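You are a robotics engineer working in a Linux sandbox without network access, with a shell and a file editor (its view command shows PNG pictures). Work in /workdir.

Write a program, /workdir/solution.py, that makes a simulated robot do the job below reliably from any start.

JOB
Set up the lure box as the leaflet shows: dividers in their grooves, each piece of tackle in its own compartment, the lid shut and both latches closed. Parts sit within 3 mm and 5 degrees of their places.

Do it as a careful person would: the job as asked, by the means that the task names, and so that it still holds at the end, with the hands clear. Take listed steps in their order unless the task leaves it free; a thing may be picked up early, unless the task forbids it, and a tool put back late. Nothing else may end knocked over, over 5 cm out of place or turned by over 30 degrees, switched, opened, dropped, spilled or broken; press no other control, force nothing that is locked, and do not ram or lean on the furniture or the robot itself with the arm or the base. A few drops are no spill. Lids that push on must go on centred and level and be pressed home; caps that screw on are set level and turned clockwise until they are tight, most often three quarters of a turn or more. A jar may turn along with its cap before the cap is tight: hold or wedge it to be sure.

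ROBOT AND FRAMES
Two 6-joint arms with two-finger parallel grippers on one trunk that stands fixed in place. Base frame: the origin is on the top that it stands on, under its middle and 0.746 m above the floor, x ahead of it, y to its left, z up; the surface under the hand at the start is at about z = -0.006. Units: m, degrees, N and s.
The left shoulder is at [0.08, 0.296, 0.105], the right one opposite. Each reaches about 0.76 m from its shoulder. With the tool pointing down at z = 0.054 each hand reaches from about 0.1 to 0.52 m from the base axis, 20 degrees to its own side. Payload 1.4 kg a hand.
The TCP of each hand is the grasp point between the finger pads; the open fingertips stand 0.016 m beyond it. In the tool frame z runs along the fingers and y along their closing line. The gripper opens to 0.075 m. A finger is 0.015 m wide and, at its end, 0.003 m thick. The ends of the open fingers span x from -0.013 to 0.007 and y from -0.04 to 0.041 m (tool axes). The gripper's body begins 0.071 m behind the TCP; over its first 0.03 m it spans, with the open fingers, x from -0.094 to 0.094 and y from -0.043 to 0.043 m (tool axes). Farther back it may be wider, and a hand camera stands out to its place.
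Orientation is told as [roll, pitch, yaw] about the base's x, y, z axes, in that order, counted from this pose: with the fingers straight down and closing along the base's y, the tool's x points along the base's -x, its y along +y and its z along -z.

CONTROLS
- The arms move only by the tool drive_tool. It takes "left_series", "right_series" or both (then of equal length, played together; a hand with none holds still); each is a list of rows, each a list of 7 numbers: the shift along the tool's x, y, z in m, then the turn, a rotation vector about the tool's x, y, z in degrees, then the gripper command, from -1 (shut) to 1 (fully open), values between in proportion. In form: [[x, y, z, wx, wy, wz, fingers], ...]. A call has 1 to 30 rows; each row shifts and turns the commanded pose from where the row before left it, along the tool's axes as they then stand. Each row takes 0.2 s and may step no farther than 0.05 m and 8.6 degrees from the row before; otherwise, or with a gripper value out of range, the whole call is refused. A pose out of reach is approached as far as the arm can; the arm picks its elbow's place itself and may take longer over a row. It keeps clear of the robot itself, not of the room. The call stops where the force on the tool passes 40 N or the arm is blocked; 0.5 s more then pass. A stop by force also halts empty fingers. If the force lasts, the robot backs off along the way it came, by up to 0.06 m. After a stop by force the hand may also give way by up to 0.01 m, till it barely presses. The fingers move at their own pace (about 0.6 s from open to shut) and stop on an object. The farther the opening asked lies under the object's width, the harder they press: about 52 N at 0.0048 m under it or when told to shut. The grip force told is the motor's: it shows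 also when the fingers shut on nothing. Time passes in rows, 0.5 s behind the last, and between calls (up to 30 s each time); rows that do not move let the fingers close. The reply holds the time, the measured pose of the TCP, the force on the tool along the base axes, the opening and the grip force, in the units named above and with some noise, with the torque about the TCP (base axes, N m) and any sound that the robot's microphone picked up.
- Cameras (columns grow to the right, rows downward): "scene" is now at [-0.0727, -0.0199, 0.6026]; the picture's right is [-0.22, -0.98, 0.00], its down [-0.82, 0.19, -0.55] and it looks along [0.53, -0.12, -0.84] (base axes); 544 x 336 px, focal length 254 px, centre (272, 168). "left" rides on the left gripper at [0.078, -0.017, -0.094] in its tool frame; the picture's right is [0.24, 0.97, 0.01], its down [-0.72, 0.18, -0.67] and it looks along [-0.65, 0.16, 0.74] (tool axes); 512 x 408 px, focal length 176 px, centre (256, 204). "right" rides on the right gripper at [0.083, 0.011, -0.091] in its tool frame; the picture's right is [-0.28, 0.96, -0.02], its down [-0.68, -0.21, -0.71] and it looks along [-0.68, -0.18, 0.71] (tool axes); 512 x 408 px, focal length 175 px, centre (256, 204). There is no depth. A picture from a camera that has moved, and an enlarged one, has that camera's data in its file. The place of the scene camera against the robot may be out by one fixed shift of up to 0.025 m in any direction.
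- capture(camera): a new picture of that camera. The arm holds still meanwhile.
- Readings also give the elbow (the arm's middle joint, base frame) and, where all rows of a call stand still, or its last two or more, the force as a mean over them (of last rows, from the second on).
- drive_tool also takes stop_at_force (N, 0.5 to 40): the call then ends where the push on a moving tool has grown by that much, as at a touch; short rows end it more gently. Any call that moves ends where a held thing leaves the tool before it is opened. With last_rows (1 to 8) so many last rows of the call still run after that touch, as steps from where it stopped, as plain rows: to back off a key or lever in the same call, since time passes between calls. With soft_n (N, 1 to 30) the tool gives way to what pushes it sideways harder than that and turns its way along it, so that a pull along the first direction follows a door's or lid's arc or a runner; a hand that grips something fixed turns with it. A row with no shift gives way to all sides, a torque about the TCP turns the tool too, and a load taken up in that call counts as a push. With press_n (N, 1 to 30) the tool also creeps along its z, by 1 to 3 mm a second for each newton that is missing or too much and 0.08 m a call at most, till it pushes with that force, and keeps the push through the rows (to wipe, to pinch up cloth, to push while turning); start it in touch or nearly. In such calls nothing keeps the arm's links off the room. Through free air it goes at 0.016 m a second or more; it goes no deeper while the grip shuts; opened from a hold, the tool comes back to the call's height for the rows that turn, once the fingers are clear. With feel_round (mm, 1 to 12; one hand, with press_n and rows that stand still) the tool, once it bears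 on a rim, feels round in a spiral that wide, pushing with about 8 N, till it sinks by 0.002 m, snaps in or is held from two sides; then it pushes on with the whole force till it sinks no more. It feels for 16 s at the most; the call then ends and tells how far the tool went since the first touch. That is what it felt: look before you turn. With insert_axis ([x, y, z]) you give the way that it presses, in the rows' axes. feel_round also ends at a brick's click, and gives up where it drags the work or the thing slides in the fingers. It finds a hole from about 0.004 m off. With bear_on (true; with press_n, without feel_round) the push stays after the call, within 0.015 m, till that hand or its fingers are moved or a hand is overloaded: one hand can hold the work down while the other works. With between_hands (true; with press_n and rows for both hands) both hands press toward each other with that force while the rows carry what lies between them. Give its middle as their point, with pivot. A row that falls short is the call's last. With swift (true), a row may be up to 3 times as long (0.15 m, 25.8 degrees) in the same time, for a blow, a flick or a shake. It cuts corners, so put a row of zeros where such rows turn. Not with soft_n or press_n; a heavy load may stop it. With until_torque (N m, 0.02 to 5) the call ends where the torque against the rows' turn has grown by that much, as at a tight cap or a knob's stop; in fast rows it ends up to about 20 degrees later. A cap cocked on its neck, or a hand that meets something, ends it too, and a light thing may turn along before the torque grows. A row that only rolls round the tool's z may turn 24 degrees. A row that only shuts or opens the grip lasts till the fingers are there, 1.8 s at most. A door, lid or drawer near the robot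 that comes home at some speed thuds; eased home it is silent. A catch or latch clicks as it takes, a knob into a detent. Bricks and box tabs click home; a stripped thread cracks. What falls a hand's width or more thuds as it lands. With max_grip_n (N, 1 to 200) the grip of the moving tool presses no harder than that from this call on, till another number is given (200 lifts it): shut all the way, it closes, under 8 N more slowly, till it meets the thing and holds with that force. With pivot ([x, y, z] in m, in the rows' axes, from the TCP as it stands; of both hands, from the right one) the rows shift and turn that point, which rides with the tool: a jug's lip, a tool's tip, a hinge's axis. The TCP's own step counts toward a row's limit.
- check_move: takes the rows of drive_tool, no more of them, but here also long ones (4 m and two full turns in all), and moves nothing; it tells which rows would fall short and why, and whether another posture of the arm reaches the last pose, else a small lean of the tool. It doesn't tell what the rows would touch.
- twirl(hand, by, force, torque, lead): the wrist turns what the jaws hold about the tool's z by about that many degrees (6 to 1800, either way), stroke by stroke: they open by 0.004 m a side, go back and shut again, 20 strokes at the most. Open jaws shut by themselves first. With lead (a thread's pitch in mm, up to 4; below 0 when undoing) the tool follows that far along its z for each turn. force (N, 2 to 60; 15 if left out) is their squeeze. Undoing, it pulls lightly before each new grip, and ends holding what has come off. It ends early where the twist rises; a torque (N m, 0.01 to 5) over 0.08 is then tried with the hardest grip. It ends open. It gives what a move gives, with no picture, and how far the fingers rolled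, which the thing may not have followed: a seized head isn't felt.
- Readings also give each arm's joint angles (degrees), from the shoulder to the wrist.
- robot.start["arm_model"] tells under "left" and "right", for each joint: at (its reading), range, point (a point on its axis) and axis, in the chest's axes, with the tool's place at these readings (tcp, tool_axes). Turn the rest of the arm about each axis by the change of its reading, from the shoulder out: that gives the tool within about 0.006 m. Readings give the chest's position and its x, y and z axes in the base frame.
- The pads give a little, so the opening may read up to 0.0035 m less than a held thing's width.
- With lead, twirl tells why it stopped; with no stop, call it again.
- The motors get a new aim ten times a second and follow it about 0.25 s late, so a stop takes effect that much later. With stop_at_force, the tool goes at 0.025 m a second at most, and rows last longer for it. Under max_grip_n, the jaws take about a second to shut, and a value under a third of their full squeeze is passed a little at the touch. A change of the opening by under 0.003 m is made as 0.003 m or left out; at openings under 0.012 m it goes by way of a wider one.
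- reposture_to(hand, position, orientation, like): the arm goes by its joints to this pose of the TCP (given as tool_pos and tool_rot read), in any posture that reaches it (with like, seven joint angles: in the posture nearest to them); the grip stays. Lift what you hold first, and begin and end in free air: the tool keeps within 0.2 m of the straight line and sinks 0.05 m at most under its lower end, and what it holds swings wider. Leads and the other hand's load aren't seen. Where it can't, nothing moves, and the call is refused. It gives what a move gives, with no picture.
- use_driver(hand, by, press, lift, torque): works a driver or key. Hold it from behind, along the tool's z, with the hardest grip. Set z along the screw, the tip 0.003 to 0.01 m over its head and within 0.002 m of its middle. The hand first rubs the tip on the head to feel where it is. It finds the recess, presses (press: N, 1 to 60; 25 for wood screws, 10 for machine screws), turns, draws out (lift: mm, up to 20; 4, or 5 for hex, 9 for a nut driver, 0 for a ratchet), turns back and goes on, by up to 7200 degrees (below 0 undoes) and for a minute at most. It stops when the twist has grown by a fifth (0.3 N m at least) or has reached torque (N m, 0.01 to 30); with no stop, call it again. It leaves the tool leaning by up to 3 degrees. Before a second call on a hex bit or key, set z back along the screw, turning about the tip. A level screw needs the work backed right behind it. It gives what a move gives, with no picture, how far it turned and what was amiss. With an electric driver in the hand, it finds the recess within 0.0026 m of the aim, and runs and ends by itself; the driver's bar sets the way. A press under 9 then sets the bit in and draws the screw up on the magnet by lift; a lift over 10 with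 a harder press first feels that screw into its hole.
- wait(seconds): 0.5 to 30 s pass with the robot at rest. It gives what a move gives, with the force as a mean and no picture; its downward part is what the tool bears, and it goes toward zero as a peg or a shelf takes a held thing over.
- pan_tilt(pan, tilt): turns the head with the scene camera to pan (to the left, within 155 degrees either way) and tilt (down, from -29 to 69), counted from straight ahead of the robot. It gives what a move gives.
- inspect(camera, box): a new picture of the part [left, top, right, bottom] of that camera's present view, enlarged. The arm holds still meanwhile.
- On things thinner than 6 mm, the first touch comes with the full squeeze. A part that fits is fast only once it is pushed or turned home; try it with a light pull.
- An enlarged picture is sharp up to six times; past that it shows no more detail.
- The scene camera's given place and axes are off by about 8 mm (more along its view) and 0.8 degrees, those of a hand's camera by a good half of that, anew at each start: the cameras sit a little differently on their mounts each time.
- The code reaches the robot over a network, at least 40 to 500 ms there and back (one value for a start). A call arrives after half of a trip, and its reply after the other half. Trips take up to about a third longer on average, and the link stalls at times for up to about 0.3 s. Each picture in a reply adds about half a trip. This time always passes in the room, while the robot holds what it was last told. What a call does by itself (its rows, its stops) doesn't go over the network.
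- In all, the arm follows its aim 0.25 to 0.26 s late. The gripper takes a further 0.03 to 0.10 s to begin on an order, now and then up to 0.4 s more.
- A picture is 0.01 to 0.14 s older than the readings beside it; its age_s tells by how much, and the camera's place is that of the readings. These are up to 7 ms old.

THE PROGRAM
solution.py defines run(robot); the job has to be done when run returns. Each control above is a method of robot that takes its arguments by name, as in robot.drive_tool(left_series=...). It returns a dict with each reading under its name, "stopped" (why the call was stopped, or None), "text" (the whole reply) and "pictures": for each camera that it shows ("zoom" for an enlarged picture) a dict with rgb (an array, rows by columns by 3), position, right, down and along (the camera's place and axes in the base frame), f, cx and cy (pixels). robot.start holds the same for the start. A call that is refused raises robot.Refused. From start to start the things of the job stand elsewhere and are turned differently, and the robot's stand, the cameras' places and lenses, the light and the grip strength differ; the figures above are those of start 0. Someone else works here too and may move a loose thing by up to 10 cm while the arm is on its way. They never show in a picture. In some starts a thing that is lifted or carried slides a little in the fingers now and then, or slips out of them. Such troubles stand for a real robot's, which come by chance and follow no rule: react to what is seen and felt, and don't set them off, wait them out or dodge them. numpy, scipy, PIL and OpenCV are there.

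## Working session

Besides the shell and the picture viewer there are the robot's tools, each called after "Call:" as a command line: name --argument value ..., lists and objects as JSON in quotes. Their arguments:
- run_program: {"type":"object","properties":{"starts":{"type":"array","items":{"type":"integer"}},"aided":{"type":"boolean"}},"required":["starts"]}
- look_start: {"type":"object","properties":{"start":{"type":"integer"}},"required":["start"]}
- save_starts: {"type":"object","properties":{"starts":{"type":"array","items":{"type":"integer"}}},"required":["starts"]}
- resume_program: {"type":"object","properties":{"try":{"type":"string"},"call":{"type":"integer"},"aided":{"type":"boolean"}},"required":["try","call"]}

Start 0 reads:
time_s: 0.0
left_tool_pos: [0.3874, 0.2198, 0.1373]
left_tool_rot: [-0.6, 0.3, -0.5]
left_wrist_force: [-0.7, 0.1, -0.9]
left_torque: [-0.01, -0.02, 0.02]
left_gripper_width: 0.0749
left_grip_force: 0.2
left_joint angles: [12.0, 24.9, 0.0, 71.4, 83.9, 89.4, 11.5]
left_elbow: [0.1879, 0.2731, 0.345]
right_tool_pos: [0.1913, -0.5246, 0.1248]
right_tool_rot: [0.4, 1.0, -0.4]
right_wrist_force: [-0.2, 0.6, -0.2]
right_torque: [0.0, -0.04, -0.01]
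right_gripper_width: 0.0749
right_grip_force: 0.1
right_joint angles: [-51.7, 3.6, 0.0, 101.0, 76.3, 90.5, -51.4]
right_elbow: [0.083, -0.3289, 0.369]
chest position: [0.0, 0.0, 0.105]
chest axes: [[1.0, 0.0, 0.0], [0.0, 1.0, 0.0], [0.0, 0.0, 1.0]]
head pan, tilt: [-12.8, 56.9]
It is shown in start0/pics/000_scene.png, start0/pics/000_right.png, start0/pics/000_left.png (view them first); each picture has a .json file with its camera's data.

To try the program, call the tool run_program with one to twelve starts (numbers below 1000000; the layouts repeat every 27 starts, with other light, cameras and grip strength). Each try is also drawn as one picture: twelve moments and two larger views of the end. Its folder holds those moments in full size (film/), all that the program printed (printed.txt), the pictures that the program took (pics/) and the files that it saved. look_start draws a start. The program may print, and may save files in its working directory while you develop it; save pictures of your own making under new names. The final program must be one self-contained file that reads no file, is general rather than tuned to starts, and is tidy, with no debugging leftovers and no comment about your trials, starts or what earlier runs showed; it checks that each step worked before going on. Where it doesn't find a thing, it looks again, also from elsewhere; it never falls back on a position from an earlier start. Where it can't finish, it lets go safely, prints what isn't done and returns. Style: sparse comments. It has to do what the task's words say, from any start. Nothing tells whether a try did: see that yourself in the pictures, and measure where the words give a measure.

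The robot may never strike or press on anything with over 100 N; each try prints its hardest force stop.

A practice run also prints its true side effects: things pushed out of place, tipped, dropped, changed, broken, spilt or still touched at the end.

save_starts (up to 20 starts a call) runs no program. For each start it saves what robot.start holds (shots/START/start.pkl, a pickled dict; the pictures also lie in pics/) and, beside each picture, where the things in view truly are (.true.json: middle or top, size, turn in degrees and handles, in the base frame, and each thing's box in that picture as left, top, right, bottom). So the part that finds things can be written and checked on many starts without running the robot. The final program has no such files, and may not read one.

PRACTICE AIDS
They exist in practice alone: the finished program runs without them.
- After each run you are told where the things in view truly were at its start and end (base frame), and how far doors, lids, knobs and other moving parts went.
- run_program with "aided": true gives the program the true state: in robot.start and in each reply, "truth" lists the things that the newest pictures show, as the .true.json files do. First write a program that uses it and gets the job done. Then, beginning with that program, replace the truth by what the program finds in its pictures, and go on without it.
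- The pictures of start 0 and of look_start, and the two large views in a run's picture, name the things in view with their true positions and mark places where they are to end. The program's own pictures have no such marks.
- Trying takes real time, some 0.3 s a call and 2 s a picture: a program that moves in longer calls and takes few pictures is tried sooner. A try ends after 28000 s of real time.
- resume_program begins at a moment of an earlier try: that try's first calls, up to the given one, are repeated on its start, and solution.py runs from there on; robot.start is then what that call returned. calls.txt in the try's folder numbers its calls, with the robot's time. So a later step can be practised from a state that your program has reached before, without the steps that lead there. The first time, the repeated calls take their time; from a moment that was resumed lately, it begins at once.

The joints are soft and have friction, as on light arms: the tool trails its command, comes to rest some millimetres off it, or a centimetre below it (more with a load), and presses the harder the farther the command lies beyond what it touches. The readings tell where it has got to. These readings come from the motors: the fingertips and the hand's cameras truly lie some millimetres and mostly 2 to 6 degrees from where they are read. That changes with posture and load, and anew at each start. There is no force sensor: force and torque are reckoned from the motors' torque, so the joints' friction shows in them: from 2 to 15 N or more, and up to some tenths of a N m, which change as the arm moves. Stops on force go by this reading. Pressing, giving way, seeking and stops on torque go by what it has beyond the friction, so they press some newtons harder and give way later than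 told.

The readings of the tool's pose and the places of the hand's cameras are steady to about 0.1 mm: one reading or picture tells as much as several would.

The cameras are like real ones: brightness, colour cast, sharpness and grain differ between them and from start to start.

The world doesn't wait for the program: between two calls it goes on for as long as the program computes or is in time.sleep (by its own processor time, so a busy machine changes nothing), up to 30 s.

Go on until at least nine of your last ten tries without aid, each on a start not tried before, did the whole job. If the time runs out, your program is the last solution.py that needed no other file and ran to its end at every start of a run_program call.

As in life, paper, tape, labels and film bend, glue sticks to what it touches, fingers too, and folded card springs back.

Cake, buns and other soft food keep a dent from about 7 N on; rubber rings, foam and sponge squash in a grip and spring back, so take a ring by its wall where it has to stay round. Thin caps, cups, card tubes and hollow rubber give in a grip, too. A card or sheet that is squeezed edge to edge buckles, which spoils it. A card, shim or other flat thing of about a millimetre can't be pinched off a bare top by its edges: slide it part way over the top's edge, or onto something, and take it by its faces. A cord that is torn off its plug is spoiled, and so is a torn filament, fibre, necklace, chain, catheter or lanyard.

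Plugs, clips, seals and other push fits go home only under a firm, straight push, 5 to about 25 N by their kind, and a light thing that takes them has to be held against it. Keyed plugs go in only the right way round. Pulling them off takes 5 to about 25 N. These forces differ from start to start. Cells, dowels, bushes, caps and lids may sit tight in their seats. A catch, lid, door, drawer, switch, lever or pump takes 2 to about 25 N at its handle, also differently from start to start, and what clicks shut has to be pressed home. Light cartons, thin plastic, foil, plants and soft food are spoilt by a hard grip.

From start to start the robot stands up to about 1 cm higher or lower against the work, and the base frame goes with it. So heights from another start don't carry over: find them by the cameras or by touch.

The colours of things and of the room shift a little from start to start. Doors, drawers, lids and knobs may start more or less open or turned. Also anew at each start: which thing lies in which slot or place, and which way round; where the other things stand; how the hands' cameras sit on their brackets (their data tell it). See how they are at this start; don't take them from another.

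```bash
cd /workdir; ls -laR . | head -50; for f in start0/pics/*.json; do echo $f; cat $f; echo; done; nproc; free -g; python3 -c "import cv2, scipy, numpy; print(cv2.__version__, scipy.__version__, numpy.__version__)"
```

```text
.:
total 16
drwxr-xr-x  4 agent agent 4096 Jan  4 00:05 .
drwxr-xr-x 22 root  root  4096 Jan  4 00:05 ..
drwxr-xr-x  2 agent agent 4096 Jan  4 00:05 pics
drwxr-xr-x  3 agent agent 4096 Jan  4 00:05 start0

./pics:
total 8
drwxr-xr-x 2 agent agent 4096 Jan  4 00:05 .
drwxr-xr-x 4 agent agent 4096 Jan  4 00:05 ..

./start0:
total 12
drwxr-xr-x 3 agent agent 4096 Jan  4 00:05 .
drwxr-xr-x 4 agent agent 4096 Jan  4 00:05 ..
drwxr-xr-x 2 agent agent 4096 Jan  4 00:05 pics

./start0/pics:
total 816
drwxr-xr-x 2 agent agent   4096 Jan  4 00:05 .
drwxr-xr-x 3 agent agent   4096 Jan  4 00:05 ..
-rw-r--r-- 1 agent agent    199 Jan  1  1970 000_left.json
-rw-r--r-- 1 agent agent 243213 Jan  1  1970 000_left.png
-rw-r--r-- 1 agent agent    199 Jan  1  1970 000_right.json
-rw-r--r-- 1 agent agent 258654 Jan  1  1970 000_right.png
-rw-r--r-- 1 agent agent    200 Jan  1  1970 000_scene.json
-rw-r--r-- 1 agent agent 303792 Jan  1  1970 000_scene.png
start0/pics/000_left.json
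{"position": [0.3084, 0.2053, 0.2323], "right": [-0.2288, 0.9733, -0.0159], "down": [0.7251, 0.1812, 0.6644], "along": [0.6495, 0.1406, -0.7472], "f": 176.3, "cx": 256.0, "cy": 204.0, "age_s": 0.098}
start0/pics/000_right.json
{"position": [0.1104, -0.5135, 0.2169], "right": [0.2835, 0.9588, 0.0167], "down": [0.6861, -0.215, 0.6951], "along": [0.6701, -0.1855, -0.7187], "f": 174.7, "cx": 256.0, "cy": 204.0, "age_s": 0.105}
start0/pics/000_scene.json
{"position": [-0.0727, -0.0199, 0.6026], "right": [-0.2217, -0.9751, 0.0], "down": [-0.8166, 0.1856, -0.5466], "along": [0.533, -0.1212, -0.8374], "f": 253.7, "cx": 272.0, "cy": 168.0, "age_s": 0.106}
2
               total        used        free      shared  buff/cache   available
Mem:               3           0           3           0           0           3
Swap:              0           0           0
4.12.0 1.16.1 2.3.5
```

View /workdir/start0/pics/000_scene.png

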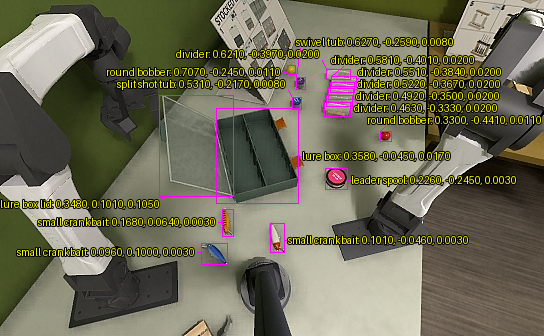

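View /workdir/start0/pics/000_right.png

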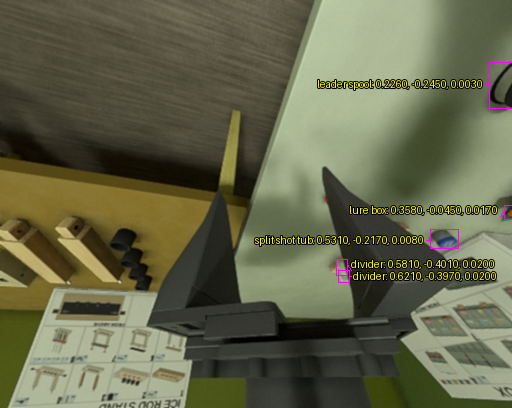

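View /workdir/start0/pics/000_left.png

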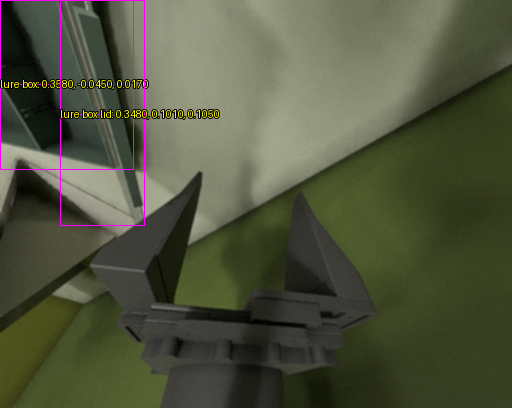

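Call:
save_starts --starts '[0,1,2,3,4,5,6,7,8,9,10,11,12,13]'

```text
shots/0: start.pkl, pics/000_scene.true.json, pics/000_right.true.json, pics/000_left.true.json
shots/1: start.pkl, pics/000_scene.true.json, pics/000_right.true.json, pics/000_left.true.json
shots/2: start.pkl, pics/000_scene.true.json, pics/000_right.true.json, pics/000_left.true.json
shots/3: start.pkl, pics/000_scene.true.json, pics/000_right.true.json, pics/000_left.true.json
shots/4: start.pkl, pics/000_scene.true.json, pics/000_right.true.json, pics/000_left.true.json
shots/5: start.pkl, pics/000_scene.true.json, pics/000_right.true.json, pics/000_left.true.json
shots/6: start.pkl, pics/000_scene.true.json, pics/000_right.true.json, pics/000_left.true.json
shots/7: start.pkl, pics/000_scene.true.json, pics/000_right.true.json, pics/000_left.true.json
shots/8: start.pkl, pics/000_scene.true.json, pics/000_right.true.json, pics/000_left.true.json
shots/9: start.pkl, pics/000_scene.true.json, pics/000_right.true.json, pics/000_left.true.json
shots/10: start.pkl, pics/000_scene.true.json, pics/000_right.true.json, pics/000_left.true.json
shots/11: start.pkl, pics/000_scene.true.json, pics/000_right.true.json, pics/000_left.true.json
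shots/12: start.pkl, pics/000_scene.true.json, pics/000_right.true.json, pics/000_left.true.json
shots/13: start.pkl, pics/000_scene.true.json, pics/000_right.true.json, pics/000_left.true.json
```

Call:
look_start --start 1

```text
time_s: 0.0
left_tool_pos: [0.3873, 0.221, 0.1263]
left_tool_rot: [-0.5, 0.5, -0.2]
left_wrist_force: [0.4, 1.4, -0.9]
left_torque: [-0.04, -0.03, -0.02]
left_gripper_width: 0.0749
left_grip_force: 0.0
left_joint angles: [11.7, 24.7, 0.0, 74.3, 81.5, 89.4, 11.6]
left_elbow: [0.1871, 0.2739, 0.3449]
right_tool_pos: [0.3795, -0.4058, 0.121]
right_tool_rot: [1.0, 0.9, -0.7]
right_wrist_force: [-0.2, -0.8, 0.1]
right_torque: [0.02, -0.03, -0.01]
right_gripper_width: 0.0749
right_grip_force: 0.0
right_joint angles: [-16.6, 25.1, 0.0, 74.9, 81.2, 89.3, -15.9]
right_elbow: [0.1859, -0.338, 0.3439]
chest position: [-0.0001, -0.0001, 0.105]
chest axes: [[1.0, 0.0, 0.0], [0.0, 1.0, 0.0], [0.0, 0.0, 1.0]]
head pan, tilt: [-8.9, 59.8]
pictures: runs/002_start1/pics/000_scene.png, runs/002_start1/pics/000_right.png, runs/002_start1/pics/000_left.png
```

```bash
cd /workdir; ls shots shots/0 shots/0/pics; cat shots/0/pics/000_scene.true.json; echo; python3 -c "
import pickle
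d=pickle.load(open('shots/0/start.pkl','rb'))
for k,v in d.items():
    if k!='pictures': print(k, repr(v))
for k,v in d['pictures'].items(): print(k, {a:(b if a!='rgb' else b.shape) for a,b in v.items()})
"
```

```text
shots:
0
1
10
11
12
13
2
3
4
5
6
7
8
9

shots/0:
pics
start.pkl

shots/0/pics:
000_left.json
000_left.png
000_left.true.json
000_right.json
000_right.png
000_right.true.json
000_scene.json
000_scene.png
000_scene.true.json
{"time_s": 0.0, "things": [{"name": "lure box", "centre": [0.358, -0.045, 0.017], "size": [0.27, 0.177, 0.045], "yaw": 4.0, "tilt": 0, "foot_top_z": [-0.006, 0.039], "box": [216, 108, 298, 203]}, {"name": "divider", "centre": [0.463, -0.333, 0.02], "size": [0.003, 0.079, 0.039], "yaw": -30.0, "tilt": 3, "foot_top_z": [0.0, 0.039], "box": [324, 102, 350, 116]}, {"name": "divider", "centre": [0.492, -0.35, 0.02], "size": [0.003, 0.079, 0.039], "yaw": -30.0, "tilt": 3, "foot_top_z": [0.0, 0.039], "box": [326, 95, 352, 106]}, {"name": "divider", "centre": [0.522, -0.367, 0.02], "size": [0.003, 0.079, 0.039], "yaw": -30.0, "tilt": 3, "foot_top_z": [0.0, 0.039], "box": [328, 88, 353, 99]}, {"name": "divider", "centre": [0.551, -0.384, 0.02], "size": [0.003, 0.079, 0.039], "yaw": -30.0, "tilt": 3, "foot_top_z": [0.0, 0.039], "box": [330, 82, 354, 92]}, {"name": "divider", "centre": [0.581, -0.401, 0.02], "size": [0.003, 0.079, 0.039], "yaw": -30.0, "tilt": 3, "foot_top_z": [0.0, 0.039], "box": [331, 76, 356, 86]}, {"name": "divider", "centre": [0.621, -0.397, 0.02], "size": [0.003, 0.079, 0.039], "yaw": -29.0, "tilt": 3, "foot_top_z": [0.0, 0.039], "box": [326, 69, 350, 79]}, {"name": "round bobber", "centre": [0.33, -0.441, 0.011], "size": [0.031, 0.031, 0.034], "yaw": -35.0, "tilt": 0, "foot_top_z": [-0.006, 0.028], "box": [380, 131, 391, 141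]}, {"name": "split shot tub", "centre": [0.531, -0.217, 0.008], "size": [0.032, 0.032, 0.028], "yaw": -176.0, "tilt": 0, "foot_top_z": [-0.006, 0.022], "box": [292, 97, 301, 109]}, {"name": "round bobber", "centre": [0.707, -0.245, 0.011], "size": [0.031, 0.031, 0.034], "yaw": 85.0, "tilt": 0, "foot_top_z": [-0.006, 0.028], "box": [287, 65, 295, 74]}, {"name": "swivel tub", "centre": [0.627, -0.259, 0.008], "size": [0.032, 0.032, 0.028], "yaw": 138.0, "tilt": 0, "foot_top_z": [-0.006, 0.022], "box": [296, 77, 305, 89]}, {"name": "leader spool", "centre": [0.226, -0.245, 0.003], "size": [0.056, 0.056, 0.018], "yaw": -155.0, "tilt": 0, "foot_top_z": [-0.006, 0.012], "box": [325, 168, 347, 189]}, {"name": "small crankbait", "centre": [0.168, 0.064, 0.003], "size": [0.069, 0.024, 0.018], "yaw": -3.0, "tilt": 0, "foot_top_z": [-0.006, 0.012], "box": [222, 209, 233, 236]}, {"name": "small crankbait", "centre": [0.096, 0.1, 0.003], "size": [0.069, 0.024, 0.018], "yaw": -145.0, "tilt": 0, "foot_top_z": [-0.006, 0.012], "box": [201, 243, 227, 264]}, {"name": "small crankbait", "centre": [0.101, -0.046, 0.003], "size": [0.069, 0.024, 0.018], "yaw": 1.0, "tilt": 0, "foot_top_z": [-0.006, 0.012], "box": [270, 223, 284, 252]}, {"name": "lure box lid", "centre": [0.348, 0.101, 0.105], "handles": [[0.344, 0.16, 0.175]], "moves": "turns", "axis": [-1.0, -0.07, 0.0], "pivot": [0.352, 0.044, 0.039], "now": 130.0, "shut_open": [0.0, 130.0], "box": [159, 95, 233, 196]}]}
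stopped None
text 'time_s: 0.0\nleft_tool_pos: [0.3874, 0.2198, 0.1373]\nleft_tool_rot: [-0.6, 0.3, -0.5]\nleft_wrist_force: [-0.7, 0.1, -0.9]\nleft_torque: [-0.01, -0.02, 0.02]\nleft_gripper_width: 0.0749\nleft_grip_force: 0.2\nleft_joint angles: [12.0, 24.9, 0.0, 71.4, 83.9, 89.4, 11.5]\nleft_elbow: [0.1879, 0.2731, 0.345]\nright_tool_pos: [0.1913, -0.5246, 0.1248]\nright_tool_rot: [0.4, 1.0, -0.4]\nright_wrist_force: [-0.2, 0.6, -0.2]\nright_torque: [0.0, -0.04, -0.01]\nright_gripper_width: 0.0749\nright_grip_force: 0.1\nright_joint angles: [-51.7, 3.6, 0.0, 101.0, 76.3, 90.5, -51.4]\nright_elbow: [0.083, -0.3289, 0.369]\nchest position: [0.0, 0.0, 0.105]\nchest axes: [[1.0, 0.0, 0.0], [0.0, 1.0, 0.0], [0.0, 0.0, 1.0]]\nhead pan, tilt: [-12.8, 56.9]'
time_s 0.0
left_tool_pos [0.3874, 0.2198, 0.1373]
left_tool_rot [-0.6, 0.3, -0.5]
left_wrist_force [-0.7, 0.1, -0.9]
left_torque [-0.01, -0.02, 0.02]
left_gripper_width 0.0749
left_grip_force 0.2
left_joint angles [12.0, 24.9, 0.0, 71.4, 83.9, 89.4, 11.5]
left_elbow [0.1879, 0.2731, 0.345]
right_tool_pos [0.1913, -0.5246, 0.1248]
right_tool_rot [0.4, 1.0, -0.4]
right_wrist_force [-0.2, 0.6, -0.2]
right_torque [0.0, -0.04, -0.01]
right_gripper_width 0.0749
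right_grip_force 0.1
right_joint angles [-51.7, 3.6, 0.0, 101.0, 76.3, 90.5, -51.4]
right_elbow [0.083, -0.3289, 0.369]
chest position [0.0, 0.0, 0.105]
chest axes [[1.0, 0.0, 0.0], [0.0, 1.0, 0.0], [0.0, 0.0, 1.0]]
head pan, tilt [-12.8, 56.9]
arm_model {'left': {'at': [11.98, 24.86, 0.0, 71.42, 83.94, 89.38, 11.45], 'range': [[-148.0, 173.0], [-88.0, 118.0], [0.0, 0.0], [2.0, 175.0], [-88.0, 88.0], [2.0, 178.0], [-118.0, 118.0]], 'point': [[0.06, 0.3, -0.0409], [0.0796, 0.2958, 0.0], [0.0796, 0.2958, 0.0], [0.1881, 0.2728, 0.2396], [0.4328, 0.2209, 0.2724], [0.4711, 0.2128, 0.1983], [0.4323, 0.2206, 0.1631]], 'axis': [[0.0, 0.0, -1.0], [0.2075, 0.9782, 0.0], [0.0, 0.0, 0.0], [0.2075, 0.9782, 0.0], [0.2075, 0.9782, 0.0], [0.9782, -0.2075, -0.0039], [0.006, 0.0097, 0.9999]], 'slides': [False, False, False, False, False, False, False], 'tcp': [0.3875, 0.2198, 0.0324], 'tool_axes': [[-0.9999, 0.0092, 0.0059], [0.0091, 0.9999, -0.0098], [-0.006, -0.0097, -0.9999]]}, 'right': {'at': [-51.74, 3.65, 0.0, 101.04, 76.25, 90.54, -51.37], 'range': [[-148.0, 173.0], [-88.0, 118.0], [0.0, 0.0], [2.0, 175.0], [-88.0, 88.0], [2.0, 178.0], [-118.0, 118.0]], 'point': [[0.06, -0.3, -0.0409], [0.0724, -0.3157, 0.0], [0.0724, -0.3157, 0.0], [0.0828, -0.3289, 0.2635], [0.239, -0.5269, 0.2594], [0.2627, -0.557, 0.1848], [0.2376, -0.5257, 0.1501]], 'axis': [[0.0, 0.0, 1.0], [0.7852, 0.6192, 0.0], [0.0, 0.0, 0.0], [0.7852, 0.6192, 0.0], [0.7852, 0.6192, 0.0], [-0.6192, 0.7851, 0.0165], [-0.0176, 0.0071, -0.9998]], 'slides': [False, False, False, False, False, False, False], 'tcp': [0.1913, -0.5245, 0.0199], 'tool_axes': [[-0.9998, 0.0063, 0.0177], [0.0064, 1.0, 0.007], [-0.0176, 0.0071, -0.9998]]}}
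scene {'position': array([-0.0727, -0.0199,  0.6026]), 'right': array([-0.2217, -0.9751,  0.    ]), 'down': array([-0.8166,  0.1856, -0.5466]), 'along': array([ 0.533 , -0.1212, -0.8374]), 'f': 253.7, 'cx': 272.0, 'cy': 168.0, 'age_s': 0.106, 'rgb': (336, 544, 3)}
right {'position': array([ 0.1104, -0.5135,  0.2169]), 'right': array([0.2835, 0.9588, 0.0167]), 'down': array([ 0.6861, -0.215 ,  0.6951]), 'along': array([ 0.6701, -0.1855, -0.7187]), 'f': 174.7, 'cx': 256.0, 'cy': 204.0, 'age_s': 0.105, 'rgb': (408, 512, 3)}
left {'position': array([0.3084, 0.2053, 0.2323]), 'right': array([-0.2288,  0.9733, -0.0159]), 'down': array([0.7251, 0.1812, 0.6644]), 'along': array([ 0.6495,  0.1406, -0.7472]), 'f': 176.3, 'cx': 256.0, 'cy': 204.0, 'age_s': 0.098, 'rgb': (408, 512, 3)}
```

View /workdir/runs/002_start1/pics/000_scene.png

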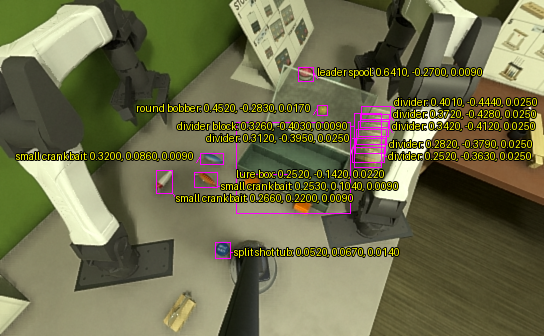

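Call:
save_starts --starts '[14,15,16,17,18,19,20,21,22,23,24,25,26]'

```text
shots/14: start.pkl, pics/000_scene.true.json, pics/000_right.true.json, pics/000_left.true.json
shots/15: start.pkl, pics/000_scene.true.json, pics/000_right.true.json, pics/000_left.true.json
shots/16: start.pkl, pics/000_scene.true.json, pics/000_right.true.json, pics/000_left.true.json
shots/17: start.pkl, pics/000_scene.true.json, pics/000_right.true.json, pics/000_left.true.json
shots/18: start.pkl, pics/000_scene.true.json, pics/000_right.true.json, pics/000_left.true.json
shots/19: start.pkl, pics/000_scene.true.json, pics/000_right.true.json, pics/000_left.true.json
shots/20: start.pkl, pics/000_scene.true.json, pics/000_right.true.json, pics/000_left.true.json
shots/21: start.pkl, pics/000_scene.true.json, pics/000_right.true.json, pics/000_left.true.json
shots/22: start.pkl, pics/000_scene.true.json, pics/000_right.true.json, pics/000_left.true.json
shots/23: start.pkl, pics/000_scene.true.json, pics/000_right.true.json, pics/000_left.true.json
shots/24: start.pkl, pics/000_scene.true.json, pics/000_right.true.json, pics/000_left.true.json
shots/25: start.pkl, pics/000_scene.true.json, pics/000_right.true.json, pics/000_left.true.json
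shots/26: start.pkl, pics/000_scene.true.json, pics/000_right.true.json, pics/000_left.true.json
```

```bash
cd /workdir; mkdir -p dev; cat > dev/mont.py <<'E'
import sys, cv2, numpy as np
def mont(ims, cols, out, s=1):
    h=max(i.shape[0] for i in ims); w=max(i.shape[1] for i in ims)
    rows=(len(ims)+cols-1)//cols
    M=np.zeros((rows*h,cols*w,3),np.uint8)
    for k,i in enumerate(ims):
        M[k//cols*h:k//cols*h+i.shape[0],k%cols*w:k%cols*w+i.shape[1]]=i
    if s!=1: M=cv2.resize(M,None,fx=s,fy=s,interpolation=cv2.INTER_AREA if s<1 else cv2.INTER_CUBIC)
    cv2.imwrite(out,M)
if __name__=='__main__':
    out=sys.argv[1]; cols=int(sys.argv[2]); s=float(sys.argv[3]); ims=[]
    for f in sys.argv[4:]:
        i=cv2.imread(f); cv2.putText(i,f[-34:],(3,12),0,0.4,(0,255,255),1); ims.append(i)
    mont(ims,cols,out,s)
E
python3 dev/mont.py pics/m0.png 3 1 $(for i in 0 1 2 3 4 5 6 7 8; do echo shots/$i/pics/000_scene.png; done)
python3 dev/mont.py pics/m1.png 3 1 $(for i in 9 10 11 12 13 14 15 16 17; do echo shots/$i/pics/000_scene.png; done)
python3 dev/mont.py pics/m2.png 3 1 $(for i in 18 19 20 21 22 23 24 25 26; do echo shots/$i/pics/000_scene.png; done)
```

```text
(no output)
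```

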